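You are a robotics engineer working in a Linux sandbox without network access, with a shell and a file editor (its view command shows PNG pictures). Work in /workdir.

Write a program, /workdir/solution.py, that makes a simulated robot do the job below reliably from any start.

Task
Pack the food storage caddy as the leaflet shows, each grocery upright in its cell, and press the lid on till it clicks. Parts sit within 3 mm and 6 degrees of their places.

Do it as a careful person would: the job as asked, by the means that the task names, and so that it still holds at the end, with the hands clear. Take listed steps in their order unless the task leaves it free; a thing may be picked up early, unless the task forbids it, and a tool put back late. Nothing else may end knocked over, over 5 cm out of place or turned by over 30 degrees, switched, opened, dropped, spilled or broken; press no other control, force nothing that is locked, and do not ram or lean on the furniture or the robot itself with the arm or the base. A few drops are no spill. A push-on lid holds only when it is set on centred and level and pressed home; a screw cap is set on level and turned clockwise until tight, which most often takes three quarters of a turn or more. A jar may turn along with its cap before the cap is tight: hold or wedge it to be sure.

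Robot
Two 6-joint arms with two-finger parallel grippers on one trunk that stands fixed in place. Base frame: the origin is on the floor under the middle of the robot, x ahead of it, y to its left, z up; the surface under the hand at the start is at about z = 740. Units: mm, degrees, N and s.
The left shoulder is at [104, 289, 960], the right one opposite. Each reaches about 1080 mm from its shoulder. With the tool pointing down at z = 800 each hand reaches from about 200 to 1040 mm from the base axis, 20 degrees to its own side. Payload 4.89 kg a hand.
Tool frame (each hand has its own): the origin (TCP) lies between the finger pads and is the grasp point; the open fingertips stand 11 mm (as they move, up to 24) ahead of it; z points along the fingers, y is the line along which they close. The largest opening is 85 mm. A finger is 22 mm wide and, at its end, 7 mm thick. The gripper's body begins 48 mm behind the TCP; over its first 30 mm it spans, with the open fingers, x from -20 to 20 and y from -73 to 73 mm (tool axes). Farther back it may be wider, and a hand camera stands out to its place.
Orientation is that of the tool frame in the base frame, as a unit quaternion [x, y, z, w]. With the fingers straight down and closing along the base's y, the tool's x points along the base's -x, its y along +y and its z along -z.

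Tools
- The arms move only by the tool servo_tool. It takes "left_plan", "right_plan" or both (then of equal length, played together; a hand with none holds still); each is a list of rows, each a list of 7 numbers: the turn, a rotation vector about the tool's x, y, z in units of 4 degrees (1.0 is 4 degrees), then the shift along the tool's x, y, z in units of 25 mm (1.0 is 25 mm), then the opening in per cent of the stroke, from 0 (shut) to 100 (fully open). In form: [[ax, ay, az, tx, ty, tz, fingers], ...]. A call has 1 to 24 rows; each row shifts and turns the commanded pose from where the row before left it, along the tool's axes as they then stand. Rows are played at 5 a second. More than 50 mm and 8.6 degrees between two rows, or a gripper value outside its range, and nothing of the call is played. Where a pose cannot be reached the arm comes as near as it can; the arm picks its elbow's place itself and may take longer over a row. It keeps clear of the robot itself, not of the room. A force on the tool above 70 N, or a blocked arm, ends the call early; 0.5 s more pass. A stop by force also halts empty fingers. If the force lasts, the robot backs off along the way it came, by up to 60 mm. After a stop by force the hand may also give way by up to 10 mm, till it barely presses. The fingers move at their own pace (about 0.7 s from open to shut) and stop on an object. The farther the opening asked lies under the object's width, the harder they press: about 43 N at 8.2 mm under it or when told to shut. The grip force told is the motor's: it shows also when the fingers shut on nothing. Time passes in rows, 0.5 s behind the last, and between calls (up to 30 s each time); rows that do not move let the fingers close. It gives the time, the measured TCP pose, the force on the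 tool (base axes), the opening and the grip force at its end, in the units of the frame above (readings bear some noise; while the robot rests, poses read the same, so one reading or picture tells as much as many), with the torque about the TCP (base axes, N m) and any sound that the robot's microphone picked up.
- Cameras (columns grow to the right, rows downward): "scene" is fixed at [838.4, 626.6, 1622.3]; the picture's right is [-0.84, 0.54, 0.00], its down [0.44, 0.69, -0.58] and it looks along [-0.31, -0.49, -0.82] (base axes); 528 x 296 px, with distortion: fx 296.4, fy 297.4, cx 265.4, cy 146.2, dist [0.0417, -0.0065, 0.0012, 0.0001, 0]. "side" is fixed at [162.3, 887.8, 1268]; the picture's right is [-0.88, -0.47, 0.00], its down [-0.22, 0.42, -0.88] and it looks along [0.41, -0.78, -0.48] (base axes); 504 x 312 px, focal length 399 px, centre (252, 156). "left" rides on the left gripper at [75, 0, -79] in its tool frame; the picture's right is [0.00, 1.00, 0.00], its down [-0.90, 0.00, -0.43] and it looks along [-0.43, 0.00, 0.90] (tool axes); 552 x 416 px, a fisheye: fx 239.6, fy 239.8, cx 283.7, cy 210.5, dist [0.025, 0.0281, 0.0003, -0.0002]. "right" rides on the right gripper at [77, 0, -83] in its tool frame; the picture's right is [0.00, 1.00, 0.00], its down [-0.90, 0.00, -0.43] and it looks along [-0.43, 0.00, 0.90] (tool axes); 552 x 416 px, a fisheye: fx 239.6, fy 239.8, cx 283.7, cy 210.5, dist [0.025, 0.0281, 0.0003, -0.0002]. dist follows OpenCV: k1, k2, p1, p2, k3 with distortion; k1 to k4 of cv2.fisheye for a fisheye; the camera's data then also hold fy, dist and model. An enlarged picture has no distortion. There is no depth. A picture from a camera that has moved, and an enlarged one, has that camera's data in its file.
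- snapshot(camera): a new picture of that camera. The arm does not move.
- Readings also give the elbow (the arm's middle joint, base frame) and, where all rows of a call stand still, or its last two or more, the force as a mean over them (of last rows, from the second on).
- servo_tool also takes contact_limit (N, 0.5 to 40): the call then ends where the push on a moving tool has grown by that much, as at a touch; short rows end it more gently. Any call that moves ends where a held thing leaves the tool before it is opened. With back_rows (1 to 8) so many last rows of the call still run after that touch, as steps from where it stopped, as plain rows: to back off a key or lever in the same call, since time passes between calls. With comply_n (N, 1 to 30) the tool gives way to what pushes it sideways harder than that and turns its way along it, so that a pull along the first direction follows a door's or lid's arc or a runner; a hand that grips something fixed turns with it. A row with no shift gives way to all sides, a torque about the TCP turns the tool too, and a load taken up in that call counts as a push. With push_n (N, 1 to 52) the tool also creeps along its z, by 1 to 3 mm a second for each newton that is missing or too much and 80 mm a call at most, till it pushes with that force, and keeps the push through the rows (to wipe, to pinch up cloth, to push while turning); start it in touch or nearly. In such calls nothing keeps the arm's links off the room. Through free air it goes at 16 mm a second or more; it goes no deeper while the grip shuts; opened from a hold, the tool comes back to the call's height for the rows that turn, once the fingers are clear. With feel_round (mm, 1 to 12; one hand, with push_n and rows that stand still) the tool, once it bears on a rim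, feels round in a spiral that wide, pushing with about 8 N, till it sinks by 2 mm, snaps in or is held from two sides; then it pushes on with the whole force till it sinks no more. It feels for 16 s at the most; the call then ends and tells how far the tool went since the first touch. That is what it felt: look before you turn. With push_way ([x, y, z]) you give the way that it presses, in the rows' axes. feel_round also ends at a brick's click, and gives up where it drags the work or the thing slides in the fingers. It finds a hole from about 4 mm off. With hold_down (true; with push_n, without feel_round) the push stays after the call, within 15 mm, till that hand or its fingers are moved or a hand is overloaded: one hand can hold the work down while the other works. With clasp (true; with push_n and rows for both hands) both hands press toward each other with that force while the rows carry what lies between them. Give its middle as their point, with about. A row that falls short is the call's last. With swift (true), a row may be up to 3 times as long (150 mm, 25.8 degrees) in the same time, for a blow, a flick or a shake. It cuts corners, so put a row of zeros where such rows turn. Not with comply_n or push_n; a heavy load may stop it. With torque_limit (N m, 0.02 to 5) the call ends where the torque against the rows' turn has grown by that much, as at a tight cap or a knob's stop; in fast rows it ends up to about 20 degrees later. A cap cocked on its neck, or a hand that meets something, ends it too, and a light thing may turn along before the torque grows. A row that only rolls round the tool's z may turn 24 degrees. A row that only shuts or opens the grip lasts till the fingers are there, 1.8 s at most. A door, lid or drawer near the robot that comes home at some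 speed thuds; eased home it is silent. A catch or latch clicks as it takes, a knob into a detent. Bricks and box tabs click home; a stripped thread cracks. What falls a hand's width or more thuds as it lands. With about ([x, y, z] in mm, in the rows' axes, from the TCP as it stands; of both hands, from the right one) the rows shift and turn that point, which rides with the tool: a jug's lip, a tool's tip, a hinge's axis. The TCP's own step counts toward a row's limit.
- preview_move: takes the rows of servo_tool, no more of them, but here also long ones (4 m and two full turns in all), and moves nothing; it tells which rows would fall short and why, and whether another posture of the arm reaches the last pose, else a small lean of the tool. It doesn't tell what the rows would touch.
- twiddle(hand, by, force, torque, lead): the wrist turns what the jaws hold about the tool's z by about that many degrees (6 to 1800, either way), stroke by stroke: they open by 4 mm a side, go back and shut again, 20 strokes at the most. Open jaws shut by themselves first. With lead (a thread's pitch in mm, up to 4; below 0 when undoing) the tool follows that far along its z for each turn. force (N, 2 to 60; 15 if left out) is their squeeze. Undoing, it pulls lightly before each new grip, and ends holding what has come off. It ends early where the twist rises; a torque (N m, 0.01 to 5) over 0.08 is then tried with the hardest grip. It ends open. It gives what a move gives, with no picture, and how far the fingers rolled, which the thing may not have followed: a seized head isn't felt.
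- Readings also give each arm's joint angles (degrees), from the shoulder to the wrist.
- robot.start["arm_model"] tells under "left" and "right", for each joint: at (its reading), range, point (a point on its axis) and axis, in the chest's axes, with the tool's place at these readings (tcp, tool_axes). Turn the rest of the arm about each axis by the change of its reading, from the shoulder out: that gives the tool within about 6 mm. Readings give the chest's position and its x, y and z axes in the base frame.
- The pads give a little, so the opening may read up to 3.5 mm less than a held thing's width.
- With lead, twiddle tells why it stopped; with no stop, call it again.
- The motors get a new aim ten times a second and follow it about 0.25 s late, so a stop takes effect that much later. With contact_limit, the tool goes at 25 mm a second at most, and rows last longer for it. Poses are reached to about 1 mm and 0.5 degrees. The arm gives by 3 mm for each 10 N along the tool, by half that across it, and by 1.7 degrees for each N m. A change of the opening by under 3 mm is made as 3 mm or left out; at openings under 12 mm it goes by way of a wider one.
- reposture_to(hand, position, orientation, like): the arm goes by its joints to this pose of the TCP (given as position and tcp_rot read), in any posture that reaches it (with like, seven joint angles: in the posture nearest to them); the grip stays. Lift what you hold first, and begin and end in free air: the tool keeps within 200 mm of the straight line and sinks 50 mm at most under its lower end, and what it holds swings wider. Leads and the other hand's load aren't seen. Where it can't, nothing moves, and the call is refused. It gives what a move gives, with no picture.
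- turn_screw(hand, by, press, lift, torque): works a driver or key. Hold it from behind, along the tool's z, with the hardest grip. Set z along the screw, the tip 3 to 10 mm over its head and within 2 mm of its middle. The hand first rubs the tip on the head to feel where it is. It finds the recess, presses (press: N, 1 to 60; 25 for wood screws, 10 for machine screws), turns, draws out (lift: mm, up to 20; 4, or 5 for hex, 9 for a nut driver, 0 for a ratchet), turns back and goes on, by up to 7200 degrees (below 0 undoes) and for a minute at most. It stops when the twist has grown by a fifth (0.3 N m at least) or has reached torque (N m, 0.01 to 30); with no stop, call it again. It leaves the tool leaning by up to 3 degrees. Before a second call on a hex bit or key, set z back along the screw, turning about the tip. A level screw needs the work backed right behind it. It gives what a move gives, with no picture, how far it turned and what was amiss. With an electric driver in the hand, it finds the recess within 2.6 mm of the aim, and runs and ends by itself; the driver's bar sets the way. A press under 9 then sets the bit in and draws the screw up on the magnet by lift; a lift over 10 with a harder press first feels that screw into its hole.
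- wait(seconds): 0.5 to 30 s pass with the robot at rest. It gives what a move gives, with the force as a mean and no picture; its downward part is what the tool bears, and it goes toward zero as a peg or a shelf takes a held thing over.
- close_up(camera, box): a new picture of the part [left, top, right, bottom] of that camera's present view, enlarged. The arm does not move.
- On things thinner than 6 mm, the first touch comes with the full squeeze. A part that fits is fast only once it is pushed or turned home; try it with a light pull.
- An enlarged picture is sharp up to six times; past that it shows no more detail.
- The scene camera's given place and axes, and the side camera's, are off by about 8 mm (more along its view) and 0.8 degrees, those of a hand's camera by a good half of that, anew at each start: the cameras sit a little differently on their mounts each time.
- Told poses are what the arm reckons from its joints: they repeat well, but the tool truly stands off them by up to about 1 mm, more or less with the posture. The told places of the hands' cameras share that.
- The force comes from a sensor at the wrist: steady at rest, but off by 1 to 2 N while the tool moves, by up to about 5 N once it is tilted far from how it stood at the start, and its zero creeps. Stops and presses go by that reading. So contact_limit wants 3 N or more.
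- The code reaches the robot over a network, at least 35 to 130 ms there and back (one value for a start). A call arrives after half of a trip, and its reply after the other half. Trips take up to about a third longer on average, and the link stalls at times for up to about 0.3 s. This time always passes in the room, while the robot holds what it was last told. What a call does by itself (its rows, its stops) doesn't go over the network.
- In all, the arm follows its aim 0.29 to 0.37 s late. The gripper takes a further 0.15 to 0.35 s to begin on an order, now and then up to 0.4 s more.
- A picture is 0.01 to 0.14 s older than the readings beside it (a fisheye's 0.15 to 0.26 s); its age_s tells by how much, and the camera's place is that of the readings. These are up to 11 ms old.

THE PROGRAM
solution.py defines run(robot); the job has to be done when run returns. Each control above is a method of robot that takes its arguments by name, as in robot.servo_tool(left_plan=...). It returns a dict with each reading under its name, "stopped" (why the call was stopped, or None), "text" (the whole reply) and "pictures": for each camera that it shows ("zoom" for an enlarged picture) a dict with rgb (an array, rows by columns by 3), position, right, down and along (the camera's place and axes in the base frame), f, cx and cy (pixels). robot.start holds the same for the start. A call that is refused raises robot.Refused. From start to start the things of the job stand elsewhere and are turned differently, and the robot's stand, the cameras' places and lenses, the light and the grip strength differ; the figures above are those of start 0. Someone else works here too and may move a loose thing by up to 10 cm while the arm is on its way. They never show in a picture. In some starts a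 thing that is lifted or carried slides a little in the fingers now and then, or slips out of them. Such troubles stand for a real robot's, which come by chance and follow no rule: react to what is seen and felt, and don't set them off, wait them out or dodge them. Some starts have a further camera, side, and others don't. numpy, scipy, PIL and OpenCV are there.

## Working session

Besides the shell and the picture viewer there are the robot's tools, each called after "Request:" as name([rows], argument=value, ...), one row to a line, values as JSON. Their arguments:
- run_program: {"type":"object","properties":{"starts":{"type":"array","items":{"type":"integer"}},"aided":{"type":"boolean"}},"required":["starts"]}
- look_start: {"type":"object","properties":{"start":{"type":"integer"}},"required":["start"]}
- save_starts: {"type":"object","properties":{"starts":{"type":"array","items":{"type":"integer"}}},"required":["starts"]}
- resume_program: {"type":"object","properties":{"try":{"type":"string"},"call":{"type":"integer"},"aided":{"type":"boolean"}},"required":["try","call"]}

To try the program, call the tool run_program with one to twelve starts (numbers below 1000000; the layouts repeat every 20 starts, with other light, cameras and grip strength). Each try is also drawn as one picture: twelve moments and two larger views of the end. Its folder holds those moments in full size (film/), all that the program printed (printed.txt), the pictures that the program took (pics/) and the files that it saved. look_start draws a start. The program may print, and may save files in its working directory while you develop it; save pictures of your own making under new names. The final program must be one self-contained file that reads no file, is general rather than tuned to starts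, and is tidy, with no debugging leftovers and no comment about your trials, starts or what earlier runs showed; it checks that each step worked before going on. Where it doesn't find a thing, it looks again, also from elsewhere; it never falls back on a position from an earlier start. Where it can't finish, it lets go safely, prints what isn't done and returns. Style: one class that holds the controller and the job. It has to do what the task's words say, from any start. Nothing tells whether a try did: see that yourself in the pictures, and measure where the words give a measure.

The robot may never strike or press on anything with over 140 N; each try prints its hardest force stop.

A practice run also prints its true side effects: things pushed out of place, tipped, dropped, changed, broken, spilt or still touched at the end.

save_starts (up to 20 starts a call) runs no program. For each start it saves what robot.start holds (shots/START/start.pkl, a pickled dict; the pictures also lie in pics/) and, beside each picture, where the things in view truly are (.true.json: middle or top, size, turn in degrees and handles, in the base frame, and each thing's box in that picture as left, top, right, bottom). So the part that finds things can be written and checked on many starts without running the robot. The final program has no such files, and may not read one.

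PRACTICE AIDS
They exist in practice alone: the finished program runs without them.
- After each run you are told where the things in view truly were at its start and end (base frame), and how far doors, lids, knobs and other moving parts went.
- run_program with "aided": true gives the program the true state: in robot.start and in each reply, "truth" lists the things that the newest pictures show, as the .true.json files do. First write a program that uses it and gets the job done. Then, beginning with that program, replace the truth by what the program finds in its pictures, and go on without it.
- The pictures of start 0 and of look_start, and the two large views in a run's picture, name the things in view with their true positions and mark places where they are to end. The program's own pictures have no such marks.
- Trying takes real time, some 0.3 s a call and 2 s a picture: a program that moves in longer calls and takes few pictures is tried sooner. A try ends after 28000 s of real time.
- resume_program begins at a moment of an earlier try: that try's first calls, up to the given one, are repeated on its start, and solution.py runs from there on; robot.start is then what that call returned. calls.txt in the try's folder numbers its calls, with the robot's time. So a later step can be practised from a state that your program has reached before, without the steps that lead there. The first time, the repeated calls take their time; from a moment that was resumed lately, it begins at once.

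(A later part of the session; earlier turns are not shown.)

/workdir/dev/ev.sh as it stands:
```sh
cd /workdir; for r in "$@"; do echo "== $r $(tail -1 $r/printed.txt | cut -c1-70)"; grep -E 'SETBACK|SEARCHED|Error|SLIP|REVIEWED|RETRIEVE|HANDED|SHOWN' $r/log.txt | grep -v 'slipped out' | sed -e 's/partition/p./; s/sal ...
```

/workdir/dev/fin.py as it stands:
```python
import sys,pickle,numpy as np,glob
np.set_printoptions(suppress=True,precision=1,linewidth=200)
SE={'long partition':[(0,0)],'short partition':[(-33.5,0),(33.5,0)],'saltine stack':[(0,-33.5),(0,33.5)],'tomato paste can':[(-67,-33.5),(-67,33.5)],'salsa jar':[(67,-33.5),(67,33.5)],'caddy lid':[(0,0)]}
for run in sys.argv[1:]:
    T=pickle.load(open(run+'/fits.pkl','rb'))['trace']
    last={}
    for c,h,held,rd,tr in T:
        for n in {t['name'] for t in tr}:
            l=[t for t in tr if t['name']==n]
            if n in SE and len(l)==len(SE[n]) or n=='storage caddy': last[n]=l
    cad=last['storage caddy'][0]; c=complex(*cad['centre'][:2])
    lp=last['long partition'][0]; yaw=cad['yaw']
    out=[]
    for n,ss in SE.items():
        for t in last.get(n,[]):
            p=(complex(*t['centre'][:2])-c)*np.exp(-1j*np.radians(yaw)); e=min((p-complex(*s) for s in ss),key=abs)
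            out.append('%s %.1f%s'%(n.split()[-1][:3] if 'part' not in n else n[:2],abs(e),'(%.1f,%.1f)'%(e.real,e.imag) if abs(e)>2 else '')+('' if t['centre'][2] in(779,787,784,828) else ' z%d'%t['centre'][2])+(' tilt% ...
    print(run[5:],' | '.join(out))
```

Request:
run_program(starts=[58,60,64,65,67,68,69,70], aided=true)

```text
start 58: the program ran to its end; ended at 605 s after 396 calls; force stops 0; side effects: none; picture: runs/029_start58/film.png
truly, at the start (base frame, mm): storage caddy middle [678.0, 5.0, 770.0], turned 174.0 degrees; long partition middle [805.0, 283.0, 780.0], turned -96.0 degrees; short partition middle [770.0, 287.0, 780.0], turned -96.0 degrees; short partition middle [735.0, 290.0, 780.0], turned -96.0 degrees; tomato paste can middle [508.0, 48.0, 783.0], turned 114.0 degrees; tomato paste can middle [813.0, -272.0, 783.0], turned 55.0 degrees; saltine stack middle [642.0, -139.0, 783.0], turned 134.0 degrees; saltine stack middle [406.0, -11.0, 783.0], turned 168.0 degrees; salsa jar middle [731.0, -130.0, 780.0], turned -71.0 degrees; salsa jar middle [658.0, -335.0, 780.0], turned -132.0 degrees; caddy lid middle [569.0, 245.0, 777.0], turned 139.0 degrees; medium sauce bottle middle [605.0, 443.0, 799.0], turned -115.0 degrees; hot sauce bottle middle [687.0, 443.0, 799.0], turned -105.0 degrees; price ticket middle [532.0, 447.0, 770.0], turned -90.0 degrees; mild sauce bottle middle [769.0, 443.0, 799.0], turned -80.0 degrees; mild sauce bottle middle [605.0, 525.0, 799.0], turned -55.0 degrees
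truly, at the end (base frame, mm): storage caddy middle [679.0, 6.0, 770.0], turned 174.0 degrees; long partition middle [680.0, 6.0, 779.0], turned 174.0 degrees; short partition middle [713.0, 2.0, 779.0], turned -96.0 degrees; short partition middle [646.0, 9.0, 779.0], turned -96.0 degrees; tomato paste can middle [750.0, 32.0, 787.0], turned 153.0 degrees; tomato paste can middle [743.0, -35.0, 787.0], turned 5.0 degrees; saltine stack middle [676.0, -28.0, 787.0], turned 174.0 degrees; saltine stack middle [683.0, 39.0, 787.0], turned -96.0 degrees; salsa jar middle [609.0, -21.0, 784.0], turned -76.0 degrees; salsa jar middle [616.0, 46.0, 784.0], turned 177.0 degrees; caddy lid middle [679.0, 6.0, 828.0], turned 174.0 degrees; price ticket middle [532.0, 525.0, 770.0], turned -90.0 degrees; price ticket middle [532.0, 603.0, 770.0], turned -90.0 degrees; mild sauce bottle middle [605.0, 525.0, 799.0], turned -55.0 degrees; hot sauce bottle middle [605.0, 607.0, 799.0], turned -45.0 degrees; price ticket middle [532.0, 447.0, 770.0], turned -90.0 degrees
truly, parts that move: yellow mailer left wall top turns from 90 (shut) to 0 (open) degrees: 0 at the start, 0 to 0 on the way, 0 at the end; yellow mailer left inner wall turns from 90 (shut) to 0 (open) degrees: 0 at the start, 0 to 0 on the way, 0 at the end; yellow mailer left outer wall turns from 90 (shut) to 0 (open) degrees: 0 at the start, 0 to 0 on the way, 0 at the end; yellow mailer left back ear turns from 90 (shut) to 0 (open) degrees: 0 at the start, 0 to 0 on the way, 0 at the end; yellow mailer left front ear turns from 90 (shut) to 0 (open) degrees: -0 at the start, -0 to -0 on the way, -0 at the end; yellow mailer left lid wing turns from 90 (shut) to 0 (open) degrees: 0 at the start, 0 to 0 on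 the way, 0 at the end
Setback: the short partition does not go down.
The caddy is packed and its lid has clicked.

start 60: the program ran to its end; ended at 538 s after 374 calls; force stops 0; side effects: none; picture: runs/029_start60/film.png
truly, at the start (base frame, mm): storage caddy middle [510.0, 126.0, 770.0], turned -90.0 degrees; long partition middle [741.0, 366.0, 780.0], turned -100.0 degrees; short partition middle [707.0, 372.0, 780.0], turned -100.0 degrees; short partition middle [672.0, 378.0, 780.0], turned -100.0 degrees; tomato paste can middle [374.0, -102.0, 783.0], turned -31.0 degrees; tomato paste can middle [708.0, 162.0, 783.0], turned 86.0 degrees; saltine stack middle [538.0, -113.0, 783.0], turned 111.0 degrees; saltine stack middle [639.0, 64.0, 783.0], turned -75.0 degrees; salsa jar middle [671.0, -156.0, 780.0], turned -50.0 degrees; salsa jar middle [758.0, -187.0, 780.0], turned 96.0 degrees; caddy lid middle [444.0, 375.0, 777.0], turned 79.0 degrees; partition block middle [705.0, 372.0, 748.0], turned -100.0 degrees; hot sauce bottle middle [637.0, 543.0, 799.0], turned -105.0 degrees; mild sauce bottle middle [719.0, 543.0, 799.0], turned -80.0 degrees; medium sauce bottle middle [555.0, 543.0, 799.0], turned -115.0 degrees; sardine tin middle [512.0, -335.0, 750.0], turned -2.0 degrees
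truly, at the end (base frame, mm): storage caddy middle [512.0, 125.0, 770.0], turned -90.0 degrees; long partition middle [512.0, 125.0, 779.0], turned 90.0 degrees; short partition middle [513.0, 91.0, 779.0], turned 180.0 degrees; short partition middle [513.0, 158.0, 779.0], turned 180.0 degrees; tomato paste can middle [479.0, 191.0, 787.0], turned -75.0 degrees; tomato paste can middle [546.0, 192.0, 787.0], turned 132.0 degrees; saltine stack middle [545.0, 125.0, 787.0], turned 90.0 degrees; saltine stack middle [478.0, 125.0, 787.0], turned -90.0 degrees; salsa jar middle [479.0, 58.0, 784.0], turned -5.0 degrees; salsa jar middle [545.0, 57.0, 784.0], turned 51.0 degrees; caddy lid middle [512.0, 125.0, 828.0], turned 90.0 degrees; medium sauce bottle middle [555.0, 543.0, 799.0], turned -115.0 degrees; price ticket middle [482.0, 547.0, 770.0], turned -90.0 degrees; mild sauce bottle middle [555.0, 625.0, 799.0], turned -55.0 degrees; price ticket middle [482.0, 625.0, 770.0], turned -90.0 degrees; hot sauce bottle middle [555.0, 707.0, 799.0], turned -45.0 degrees
truly, parts that move: yellow mailer left back ear turns from 90 (shut) to 0 (open) degrees: 0 at the start, 0 to 0 on the way, 0 at the end; yellow mailer back wall turns from 90 (shut) to 0 (open) degrees: -0 at the start, -0 to -0 on the way, -0 at the end; yellow mailer left outer wall turns from 90 (shut) to 0 (open) degrees: 0 at the start, 0 to 0 on the way, 0 at the end; yellow mailer left lid wing turns from 90 (shut) to 0 (open) degrees: 0 at the start, 0 to 0 on the way, 0 at the end; yellow mailer left inner wall turns from 90 (shut) to 0 (open) degrees: 0 at the start, 0 to 0 on the way, 0 at the end
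The caddy is packed and its lid has clicked.

start 64: the program ran to its end; ended at 612 s after 384 calls; force stops 0; side effects: none; picture: runs/029_start64/film.png
truly, at the start (base frame, mm): storage caddy middle [634.0, 131.0, 770.0], turned 4.0 degrees; long partition middle [753.0, 330.0, 780.0], turned -96.0 degrees; short partition middle [718.0, 333.0, 780.0], turned -96.0 degrees; short partition middle [684.0, 337.0, 780.0], turned -96.0 degrees; tomato paste can middle [535.0, -156.0, 783.0], turned 5.0 degrees; tomato paste can middle [317.0, -27.0, 783.0], turned -125.0 degrees; saltine stack middle [532.0, -64.0, 783.0], turned 127.0 degrees; saltine stack middle [443.0, -83.0, 783.0], turned -34.0 degrees; salsa jar middle [668.0, -235.0, 780.0], turned 43.0 degrees; salsa jar middle [625.0, -68.0, 780.0], turned 171.0 degrees; caddy lid middle [459.0, 351.0, 777.0], turned -52.0 degrees; hot sauce bottle middle [637.0, 543.0, 799.0], turned -105.0 degrees; medium sauce bottle middle [555.0, 543.0, 799.0], turned -115.0 degrees; mild sauce bottle middle [719.0, 543.0, 799.0], turned -80.0 degrees; partition block middle [717.0, 334.0, 748.0], turned -96.0 degrees; price ticket middle [482.0, 547.0, 770.0], turned -90.0 degrees
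truly, at the end (base frame, mm): storage caddy middle [634.0, 131.0, 770.0], turned 4.0 degrees; long partition middle [633.0, 130.0, 779.0], turned -176.0 degrees; short partition middle [667.0, 132.0, 779.0], turned 94.0 degrees; short partition middle [600.0, 127.0, 779.0], turned 94.0 degrees; tomato paste can middle [565.0, 159.0, 787.0], turned -36.0 degrees; tomato paste can middle [569.0, 93.0, 787.0], turned -75.0 degrees; saltine stack middle [631.0, 164.0, 787.0], turned 4.0 degrees; saltine stack middle [637.0, 98.0, 787.0], turned -86.0 degrees; salsa jar middle [698.0, 169.0, 784.0], turned 92.0 degrees; salsa jar middle [703.0, 102.0, 784.0], turned 130.0 degrees; caddy lid middle [634.0, 131.0, 828.0], turned 4.0 degrees; medium sauce bottle middle [555.0, 543.0, 799.0], turned -115.0 degrees; price ticket middle [482.0, 547.0, 770.0], turned -90.0 degrees; mild sauce bottle middle [555.0, 625.0, 799.0], turned -55.0 degrees; price ticket middle [482.0, 625.0, 770.0], turned -90.0 degrees; hot sauce bottle middle [555.0, 707.0, 799.0], turned -45.0 degrees
truly, parts that move: yellow mailer left back ear turns from 90 (shut) to 0 (open) degrees: 0 at the start, 0 to 0 on the way, 0 at the end; yellow mailer back wall turns from 90 (shut) to 0 (open) degrees: -0 at the start, -0 to -0 on the way, -0 at the end; yellow mailer left outer wall turns from 90 (shut) to 0 (open) degrees: 0 at the start, 0 to 0 on the way, 0 at the end; yellow mailer left lid wing turns from 90 (shut) to 0 (open) degrees: 0 at the start, 0 to 0 on the way, 0 at the end; yellow mailer left inner wall turns from 90 (shut) to 0 (open) degrees: 0 at the start, 0 to 0 on the way, 0 at the end; yellow mailer left wall top turns from 90 (shut) to 0 (open) degrees: 0 at the start,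 0 to 0 on the way, 0 at the end
The caddy is packed and its lid has clicked.

start 65: the program ran to its end; ended at 622 s after 427 calls; force stops 0; side effects: none; picture: runs/029_start65/film.png
truly, at the start (base frame, mm): storage caddy middle [528.0, -1.0, 770.0], turned 95.0 degrees; long partition middle [738.0, 246.0, 780.0], turned -91.0 degrees; short partition middle [703.0, 246.0, 780.0], turned -91.0 degrees; short partition middle [668.0, 247.0, 780.0], turned -91.0 degrees; tomato paste can middle [742.0, -282.0, 783.0], turned 79.0 degrees; tomato paste can middle [638.0, -202.0, 783.0], turned -156.0 degrees; saltine stack middle [396.0, -294.0, 783.0], turned -87.0 degrees; saltine stack middle [787.0, -155.0, 783.0], turned -50.0 degrees; salsa jar middle [739.0, -23.0, 780.0], turned 23.0 degrees; salsa jar middle [553.0, -310.0, 780.0], turned 82.0 degrees; caddy lid middle [500.0, 262.0, 777.0], turned -71.0 degrees; hot sauce bottle middle [687.0, 443.0, 799.0], turned -105.0 degrees; medium sauce bottle middle [605.0, 443.0, 799.0], turned -115.0 degrees; mild sauce bottle middle [769.0, 443.0, 799.0], turned -80.0 degrees; partition block middle [702.0, 246.0, 748.0], turned -91.0 degrees; medium sauce bottle middle [687.0, 525.0, 799.0], turned -30.0 degrees
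truly, at the end (base frame, mm): storage caddy middle [528.0, 0.0, 770.0], turned 95.0 degrees; long partition middle [529.0, -1.0, 779.0], turned 95.0 degrees; short partition middle [531.0, -34.0, 779.0], turned -175.0 degrees; short partition middle [526.0, 33.0, 779.0], turned -175.0 degrees; tomato paste can middle [568.0, -64.0, 787.0], turned 39.0 degrees; tomato paste can middle [501.0, -70.0, 787.0], turned -106.0 degrees; saltine stack middle [561.0, 2.0, 787.0], turned -85.0 degrees; saltine stack middle [495.0, -3.0, 787.0], turned -85.0 degrees; salsa jar middle [556.0, 69.0, 784.0], turned 72.0 degrees; salsa jar middle [489.0, 64.0, 784.0], turned 46.0 degrees; caddy lid middle [528.0, 0.0, 828.0], turned -85.0 degrees; price ticket middle [532.0, 525.0, 770.0], turned -90.0 degrees; price ticket middle [532.0, 603.0, 770.0], turned -90.0 degrees; mild sauce bottle middle [605.0, 525.0, 799.0], turned -55.0 degrees; hot sauce bottle middle [605.0, 607.0, 799.0], turned -45.0 degrees; price ticket middle [532.0, 447.0, 770.0], turned -90.0 degrees
truly, parts that move: yellow mailer left wall top turns from 90 (shut) to 0 (open) degrees: 0 at the start, 0 to 0 on the way, 0 at the end; yellow mailer left inner wall turns from 90 (shut) to 0 (open) degrees: 0 at the start, 0 to 0 on the way, 0 at the end; yellow mailer left outer wall turns from 90 (shut) to 0 (open) degrees: 0 at the start, 0 to 0 on the way, 0 at the end; yellow mailer left back ear turns from 90 (shut) to 0 (open) degrees: 0 at the start, 0 to 0 on the way, 0 at the end; yellow mailer left front ear turns from 90 (shut) to 0 (open) degrees: -0 at the start, -0 to -0 on the way, -0 at the end; yellow mailer left lid wing turns from 90 (shut) to 0 (open) degrees: 0 at the start, 0 to 0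 on the way, 0 at the end
Setback: the long partition slipped out of the fingers.
Looking for the long partition.
Setback: the jar slipped out of the fingers.
Looking for the jar.
The caddy is packed and its lid has clicked.

start 67: the program ran to its end; ended at 560 s after 372 calls; force stops 0; side effects: none; picture: runs/029_start67/film.png
truly, at the start (base frame, mm): storage caddy middle [401.0, -64.0, 770.0], turned -94.0 degrees; long partition middle [728.0, 180.0, 780.0], turned -72.0 degrees; short partition middle [695.0, 169.0, 780.0], turned -72.0 degrees; short partition middle [661.0, 159.0, 780.0], turned -72.0 degrees; tomato paste can middle [696.0, -389.0, 783.0], turned -154.0 degrees; tomato paste can middle [482.0, -363.0, 783.0], turned -73.0 degrees; saltine stack middle [420.0, -249.0, 783.0], turned -7.0 degrees; saltine stack middle [615.0, -127.0, 783.0], turned -108.0 degrees; salsa jar middle [727.0, -133.0, 780.0], turned -165.0 degrees; salsa jar middle [617.0, -24.0, 780.0], turned 50.0 degrees; caddy lid middle [436.0, 209.0, 777.0], turned -98.0 degrees; mild sauce bottle middle [719.0, 393.0, 799.0], turned -80.0 degrees; hot sauce bottle middle [637.0, 393.0, 799.0], turned -105.0 degrees; partition block middle [693.0, 169.0, 748.0], turned -72.0 degrees; medium sauce bottle middle [555.0, 393.0, 799.0], turned -115.0 degrees; sardine tin middle [512.0, -485.0, 750.0], turned -2.0 degrees
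truly, at the end (base frame, mm): storage caddy middle [402.0, -65.0, 770.0], turned -94.0 degrees; long partition middle [402.0, -64.0, 779.0], turned 86.0 degrees; short partition middle [405.0, -31.0, 779.0], turned -4.0 degrees; short partition middle [400.0, -98.0, 779.0], turned -4.0 degrees; tomato paste can middle [440.0, -1.0, 787.0], turned -112.0 degrees; tomato paste can middle [373.0, 4.0, 787.0], turned -125.0 degrees; saltine stack middle [434.0, -67.0, 787.0], turned -4.0 degrees; saltine stack middle [368.0, -63.0, 787.0], turned -94.0 degrees; salsa jar middle [364.0, -130.0, 784.0], turned -124.0 degrees; salsa jar middle [430.0, -134.0, 784.0], turned 1.0 degrees; caddy lid middle [402.0, -65.0, 828.0], turned -94.0 degrees; hot sauce bottle middle [555.0, 557.0, 799.0], turned -45.0 degrees; price ticket middle [482.0, 553.0, 770.0], turned -90.0 degrees; mild sauce bottle middle [555.0, 475.0, 799.0], turned -55.0 degrees; price ticket middle [482.0, 475.0, 770.0], turned -90.0 degrees; mild sauce bottle middle [637.0, 557.0, 799.0], turned -140.0 degrees
truly, parts that move: yellow mailer left inner wall turns from 90 (shut) to 0 (open) degrees: 0 at the start, 0 to 0 on the way, 0 at the end; yellow mailer left back ear turns from 90 (shut) to 0 (open) degrees: 0 at the start, 0 to 0 on the way, 0 at the end; yellow mailer left wall top turns from 90 (shut) to 0 (open) degrees: 0 at the start, 0 to 0 on the way, 0 at the end; yellow mailer left outer wall turns from 90 (shut) to 0 (open) degrees: 0 at the start, 0 to 0 on the way, 0 at the end; yellow mailer left lid wing turns from 90 (shut) to 0 (open) degrees: 0 at the start, 0 to 0 on the way, 0 at the end
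The caddy is packed and its lid has clicked.

start 68: the program ran to its end; ended at 618 s after 408 calls; force stops 0; side effects: none; picture: runs/029_start68/film.png
truly, at the start (base frame, mm): storage caddy middle [616.0, -134.0, 770.0], turned -104.0 degrees; long partition middle [798.0, 155.0, 780.0], turned -97.0 degrees; short partition middle [764.0, 159.0, 780.0], turned -97.0 degrees; short partition middle [729.0, 164.0, 780.0], turned -97.0 degrees; tomato paste can middle [775.0, -206.0, 783.0], turned 159.0 degrees; tomato paste can middle [784.0, -450.0, 783.0], turned -165.0 degrees; saltine stack middle [514.0, -352.0, 783.0], turned 169.0 degrees; saltine stack middle [703.0, -313.0, 783.0], turned 120.0 degrees; salsa jar middle [448.0, -92.0, 780.0], turned 84.0 degrees; salsa jar middle [436.0, -184.0, 780.0], turned 57.0 degrees; caddy lid middle [453.0, 113.0, 777.0], turned -150.0 degrees; medium sauce bottle middle [605.0, 343.0, 799.0], turned -115.0 degrees; price ticket middle [532.0, 347.0, 770.0], turned -90.0 degrees; sardine tin middle [562.0, -535.0, 750.0], turned -2.0 degrees; hot sauce bottle middle [687.0, 343.0, 799.0], turned -105.0 degrees; mild sauce bottle middle [605.0, 425.0, 799.0], turned -55.0 degrees
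truly, at the end (base frame, mm): storage caddy middle [619.0, -135.0, 770.0], turned -104.0 degrees; long partition middle [619.0, -134.0, 779.0], turned -104.0 degrees; short partition middle [627.0, -102.0, 779.0], turned 166.0 degrees; short partition middle [612.0, -167.0, 779.0], turned 166.0 degrees; tomato paste can middle [667.0, -78.0, 787.0], turned -170.0 degrees; tomato paste can middle [602.0, -62.0, 787.0], turned 137.0 degrees; saltine stack middle [587.0, -127.0, 787.0], turned 166.0 degrees; saltine stack middle [652.0, -143.0, 787.0], turned 76.0 degrees; salsa jar middle [634.0, -206.0, 784.0], turned 30.0 degrees; salsa jar middle [570.0, -192.0, 784.0], turned 57.0 degrees; caddy lid middle [619.0, -135.0, 828.0], turned -104.0 degrees; price ticket middle [532.0, 503.0, 770.0], turned -90.0 degrees; hot sauce bottle middle [605.0, 507.0, 799.0], turned -45.0 degrees; price ticket middle [532.0, 425.0, 770.0], turned -90.0 degrees; sardine tin middle [562.0, -535.0, 750.0], turned -2.0 degrees; mild sauce bottle middle [605.0, 425.0, 799.0], turned -55.0 degrees
truly, parts that move: yellow mailer left inner wall turns from 90 (shut) to 0 (open) degrees: 0 at the start, 0 to 0 on the way, 0 at the end; yellow mailer left wall top turns from 90 (shut) to 0 (open) degrees: 0 at the start, 0 to 0 on the way, 0 at the end; yellow mailer left outer wall turns from 90 (shut) to 0 (open) degrees: 0 at the start, 0 to 0 on the way, 0 at the end; yellow mailer left back ear turns from 90 (shut) to 0 (open) degrees: 0 at the start, 0 to 0 on the way, 0 at the end; yellow mailer left lid wing turns from 90 (shut) to 0 (open) degrees: 0 at the start, 0 to 0 on the way, 0 at the end
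Setback: the jar slipped out of the fingers.
Looking for the jar.
The caddy is packed and its lid has clicked.

start 69: the program ran to its end; ended at 590 s after 411 calls; force stops 0; side effects: none; picture: runs/029_start69/film.png
truly, at the start (base frame, mm): storage caddy middle [582.0, -8.0, 770.0], turned -99.0 degrees; long partition middle [806.0, 287.0, 780.0], turned -86.0 degrees; short partition middle [771.0, 285.0, 780.0], turned -86.0 degrees; short partition middle [736.0, 282.0, 780.0], turned -86.0 degrees; tomato paste can middle [431.0, 9.0, 783.0], turned 145.0 degrees; tomato paste can middle [772.0, 25.0, 783.0], turned -75.0 degrees; saltine stack middle [582.0, -346.0, 783.0], turned 115.0 degrees; saltine stack middle [534.0, -198.0, 783.0], turned -172.0 degrees; salsa jar middle [688.0, -208.0, 780.0], turned -28.0 degrees; salsa jar middle [802.0, -368.0, 780.0], turned 83.0 degrees; caddy lid middle [497.0, 235.0, 777.0], turned -176.0 degrees; medium sauce bottle middle [605.0, 443.0, 799.0], turned -115.0 degrees; price ticket middle [532.0, 447.0, 770.0], turned -90.0 degrees; sardine tin middle [562.0, -435.0, 750.0], turned -2.0 degrees; hot sauce bottle middle [687.0, 443.0, 799.0], turned -105.0 degrees; partition block middle [769.0, 285.0, 748.0], turned -86.0 degrees
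truly, at the end (base frame, mm): storage caddy middle [583.0, -7.0, 770.0], turned -99.0 degrees; long partition middle [583.0, -7.0, 779.0], turned 81.0 degrees; short partition middle [578.0, -40.0, 779.0], turned -9.0 degrees; short partition middle [588.0, 26.0, 779.0], turned -9.0 degrees; tomato paste can middle [560.0, 63.0, 787.0], turned 91.0 degrees; tomato paste can middle [626.0, 53.0, 787.0], turned -39.0 degrees; saltine stack middle [616.0, -13.0, 787.0], turned 81.0 degrees; saltine stack middle [550.0, -2.0, 787.0], turned -99.0 degrees; salsa jar middle [539.0, -68.0, 784.0], turned 7.0 degrees; salsa jar middle [605.0, -78.0, 784.0], turned 29.0 degrees; caddy lid middle [583.0, -7.0, 828.0], turned -99.0 degrees; price ticket middle [532.0, 525.0, 770.0], turned -90.0 degrees; mild sauce bottle middle [605.0, 525.0, 799.0], turned -55.0 degrees; hot sauce bottle middle [605.0, 607.0, 799.0], turned -45.0 degrees; price ticket middle [532.0, 447.0, 770.0], turned -90.0 degrees; ticket block middle [532.0, 525.0, 749.0], turned -90.0 degrees
truly, parts that move: yellow mailer left wall top turns from 90 (shut) to 0 (open) degrees: 0 at the start, 0 to 0 on the way, 0 at the end; yellow mailer left inner wall turns from 90 (shut) to 0 (open) degrees: 0 at the start, 0 to 0 on the way, 0 at the end; yellow mailer left outer wall turns from 90 (shut) to 0 (open) degrees: 0 at the start, 0 to 0 on the way, 0 at the end; yellow mailer left back ear turns from 90 (shut) to 0 (open) degrees: 0 at the start, 0 to 0 on the way, 0 at the end; yellow mailer left front ear turns from 90 (shut) to 0 (open) degrees: -0 at the start, -0 to -0 on the way, -0 at the end; yellow mailer left lid wing turns from 90 (shut) to 0 (open) degrees: 0 at the start, 0 to 0 on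 the way, 0 at the end
Setback: the saltine stack is not where it was.
Looking for the saltine stack.
The caddy is packed and its lid has clicked.

start 70: the program ran to its end; ended at 588 s after 378 calls; force stops 0; side effects: none; picture: runs/029_start70/film.png
truly, at the start (base frame, mm): storage caddy middle [742.0, 109.0, 770.0], turned -9.0 degrees; long partition middle [899.0, 333.0, 780.0], turned -93.0 degrees; short partition middle [864.0, 335.0, 780.0], turned -93.0 degrees; short partition middle [829.0, 337.0, 780.0], turned -93.0 degrees; tomato paste can middle [607.0, -37.0, 783.0], turned -102.0 degrees; tomato paste can middle [836.0, -254.0, 783.0], turned 106.0 degrees; saltine stack middle [499.0, -132.0, 783.0], turned -43.0 degrees; saltine stack middle [645.0, -227.0, 783.0], turned -78.0 degrees; salsa jar middle [814.0, -27.0, 780.0], turned -43.0 degrees; salsa jar middle [741.0, -149.0, 780.0], turned 157.0 degrees; caddy lid middle [595.0, 348.0, 777.0], turned 62.0 degrees; medium sauce bottle middle [705.0, 543.0, 799.0], turned -115.0 degrees; hot sauce bottle middle [787.0, 543.0, 799.0], turned -105.0 degrees; price ticket middle [632.0, 547.0, 770.0], turned -90.0 degrees; partition block middle [862.0, 335.0, 748.0], turned -93.0 degrees; mild sauce bottle middle [869.0, 543.0, 799.0], turned -80.0 degrees
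truly, at the end (base frame, mm): storage caddy middle [743.0, 112.0, 770.0], turned -8.0 degrees; long partition middle [742.0, 113.0, 779.0], turned 172.0 degrees; short partition middle [776.0, 108.0, 779.0], turned -98.0 degrees; short partition middle [710.0, 118.0, 779.0], turned -98.0 degrees; tomato paste can middle [672.0, 88.0, 787.0], turned -64.0 degrees; tomato paste can middle [682.0, 155.0, 787.0], turned 50.0 degrees; saltine stack middle [738.0, 79.0, 787.0], turned 81.0 degrees; saltine stack middle [748.0, 145.0, 787.0], turned -8.0 degrees; salsa jar middle [804.0, 69.0, 784.0], turned -37.0 degrees; salsa jar middle [814.0, 136.0, 784.0], turned -137.0 degrees; caddy lid middle [743.0, 112.0, 828.0], turned -8.0 degrees; yellow mailer left front ear middle [422.0, -513.0, 741.0], turned to -0.0 degrees (shut 90.0, open 0.0); yellow mailer left outer wall middle [514.0, -505.0, 741.0], turned to 0.0 degrees (shut 90.0, open 0.0); yellow mailer front wall middle [421.0, -640.0, 741.0], turned to 0.0 degrees (shut 90.0, open 0.0); yellow mailer middle [514.0, -640.0, 741.0], turned -90.0 degrees; price ticket middle [632.0, 547.0, 770.0], turned -90.0 degrees
truly, parts that move: yellow mailer left front ear turns from 90 (shut) to 0 (open) degrees: -0 at the start, -0 to -0 on the way, -0 at the end; yellow mailer left outer wall turns from 90 (shut) to 0 (open) degrees: 0 at the start, 0 to 0 on the way, 0 at the end; yellow mailer front wall turns from 90 (shut) to 0 (open) degrees: 0 at the start, 0 to 0 on the way, 0 at the end; yellow mailer left wall top turns from 90 (shut) to 0 (open) degrees: 0 at the start, 0 to 0 on the way, 0 at the end; yellow mailer left inner wall turns from 90 (shut) to 0 (open) degrees: 0 at the start, 0 to 0 on the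 way, 0 at the end; yellow mailer left back ear turns from 90 (shut) to 0 (open) degrees: 0 at the start, 0 to 0 on the way, 0 at the end; yellow mailer left lid wing turns from 90 (shut) to 0 (open) degrees: 0 at the start, 0 to 0 on the way, 0 at the end
The caddy is packed and its lid has clicked.
```

```bash
cd /workdir; python dev/fin.py runs/029*; sh dev/ev.sh runs/029*; for r in runs/029*; do echo $r $(grep RESULT $r/log.txt | head -9 | python -c "
import sys,re,numpy as np
for l in sys.stdin:
    v=[float(x) for x in re.findall(r'-?\d+\.\d*(?:e-?\d+)?',l)]; print(l.split()[2][:3],'%.1f'%np.hypot(*v[:2]))"); done; grep -n "go down" runs/029_start58/log.txt
```

```text
029_start58 lo 1.0 | sh 0.8 | sh 0.6 | sta 0.8 | sta 0.6 | can 0.9 | can 1.1 | jar 0.7 | jar 0.3 | lid 0.0
029_start60 lo 0.0 | sh 1.1 tilt1 | sh 1.1 tilt1 | sta 0.5 | sta 0.5 | can 1.1 | can 0.5 | jar 0.5 | jar 1.1 | lid 0.0
029_start64 lo 1.4 | sh 1.4 | sh 1.8 | sta 0.8 | sta 0.8 | can 0.8 | can 0.5 | jar 0.5 | jar 0.3 | lid 0.0
029_start65 lo 1.4 | sh 0.6 | sh 1.0 | sta 1.0 | sta 0.4 | can 0.8 | can 0.6 | jar 0.8 | jar 0.3 | lid 0.0
029_start67 lo 1.0 | sh 0.9 | sh 0.5 | sta 1.5 | sta 0.7 | can 0.5 | can 0.3 | jar 0.5 | jar 0.8 | lid 0.0
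029_start68 lo 1.0 | sh 0.5 | sh 1.2 | sta 0.5 | sta 0.5 | can 0.7 | can 0.7 | jar 2.5(-1.7,-1.8) | jar 0.3 | lid 0.0
029_start69 lo 0.0 | sh 0.3 | sh 0.3 | sta 0.8 | sta 0.3 | can 1.5 | can 1.1 | jar 0.4 | jar 0.7 | lid 0.0
029_start70 lo 1.4 | sh 0.7 | sh 1.3 | sta 0.4 | sta 0.4 | can 0.2 | can 0.8 | jar 0.8 | jar 0.2 | lid 0.0
== runs/029_start58 The caddy is packed and its lid has clicked.
[103] SETBACK the short p. does not go down
[109] SHOWN change [ 2. 0. -0.] [-0. 0. 0.] sup 0.78 [ 482. -0. 1045.] tilt 0 err [-0. 0. 1.] true tilt 0
[365] REVIEWED
== runs/029_start60 The caddy is packed and its lid has clicked.
[342] REVIEWED
== runs/029_start64 The caddy is packed and its lid has clicked.
[353] REVIEWED
== runs/029_start65 The caddy is packed and its lid has clicked.
[63] SEARCHED long p. standing [739. 246. 780.] tilt 0 err [1. 1. 0.] true tilt 4
[76] SHOWN change [-1.3 0. 0.3] [ 0. -0.1 0. ] sup 0.82 [ 479. -0. 1045.] tilt 0 err [ 0. 0. -0.] true tilt 0
[340] SEARCHED jar standing [ 556. -308. 782.] tilt 4 err [-2. 1. -2.] true tilt 0
[397] REVIEWED
== runs/029_start67 The caddy is packed and its lid has clicked.
[342] REVIEWED
== runs/029_start68 The caddy is packed and its lid has clicked.
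[322] SEARCHED jar standing [451. -90. 781.] tilt 1 err [-1. -1. -1.] true tilt 0
[379] REVIEWED
== runs/029_start69 The caddy is packed and its lid has clicked.
[141] SETBACK the salt is not where it was
[178] SEARCHED salt standing [ 491. -146. 784.] tilt 0 err [-0. -1. -1.] true tilt 0
[381] REVIEWED
== runs/029_start70 The caddy is packed and its lid has clicked.
[349] REVIEWED
runs/029_start58 lon 0.3 sho 0.3 sho 0.3 sal 0.5 sal 1.1 can 0.6 can 0.6 jar 0.7 jar 1.1
runs/029_start60 lon 0.7 sho 0.6 sho 0.6 sal 0.9 sal 0.7 can 0.4 can 0.4 jar 0.5 jar 0.7
runs/029_start64 lon 0.4 sho 0.5 sho 0.4 sal 0.9 sal 0.2 can 0.5 can 0.3 jar 0.3 jar 0.5
runs/029_start65 lon 0.3 sho 0.6 sho 0.2 sal 1.1 sal 0.4 can 0.4 can 0.2 jar 0.8 jar 1.1
runs/029_start67 lon 0.5 sho 0.4 sho 0.5 sal 0.7 sal 1.6 can 0.7 can 0.3 jar 1.0 jar 0.7
runs/029_start68 lon 0.4 sho 0.5 sho 0.4 sal 0.2 sal 0.3 can 0.7 can 0.6 jar 0.5 jar 2.1
runs/029_start69 lon 0.3 sho 0.7 sho 0.3 sal 0.7 sal 0.0 can 1.0 can 0.6 jar 0.6 jar 1.0
runs/029_start70 lon 0.4 sho 0.5 sho 0.3 sal 0.8 sal 1.0 can 0.8 can 0.6 jar 0.5 jar 0.4
91:[103] SETBACK the short partition does not go down
```

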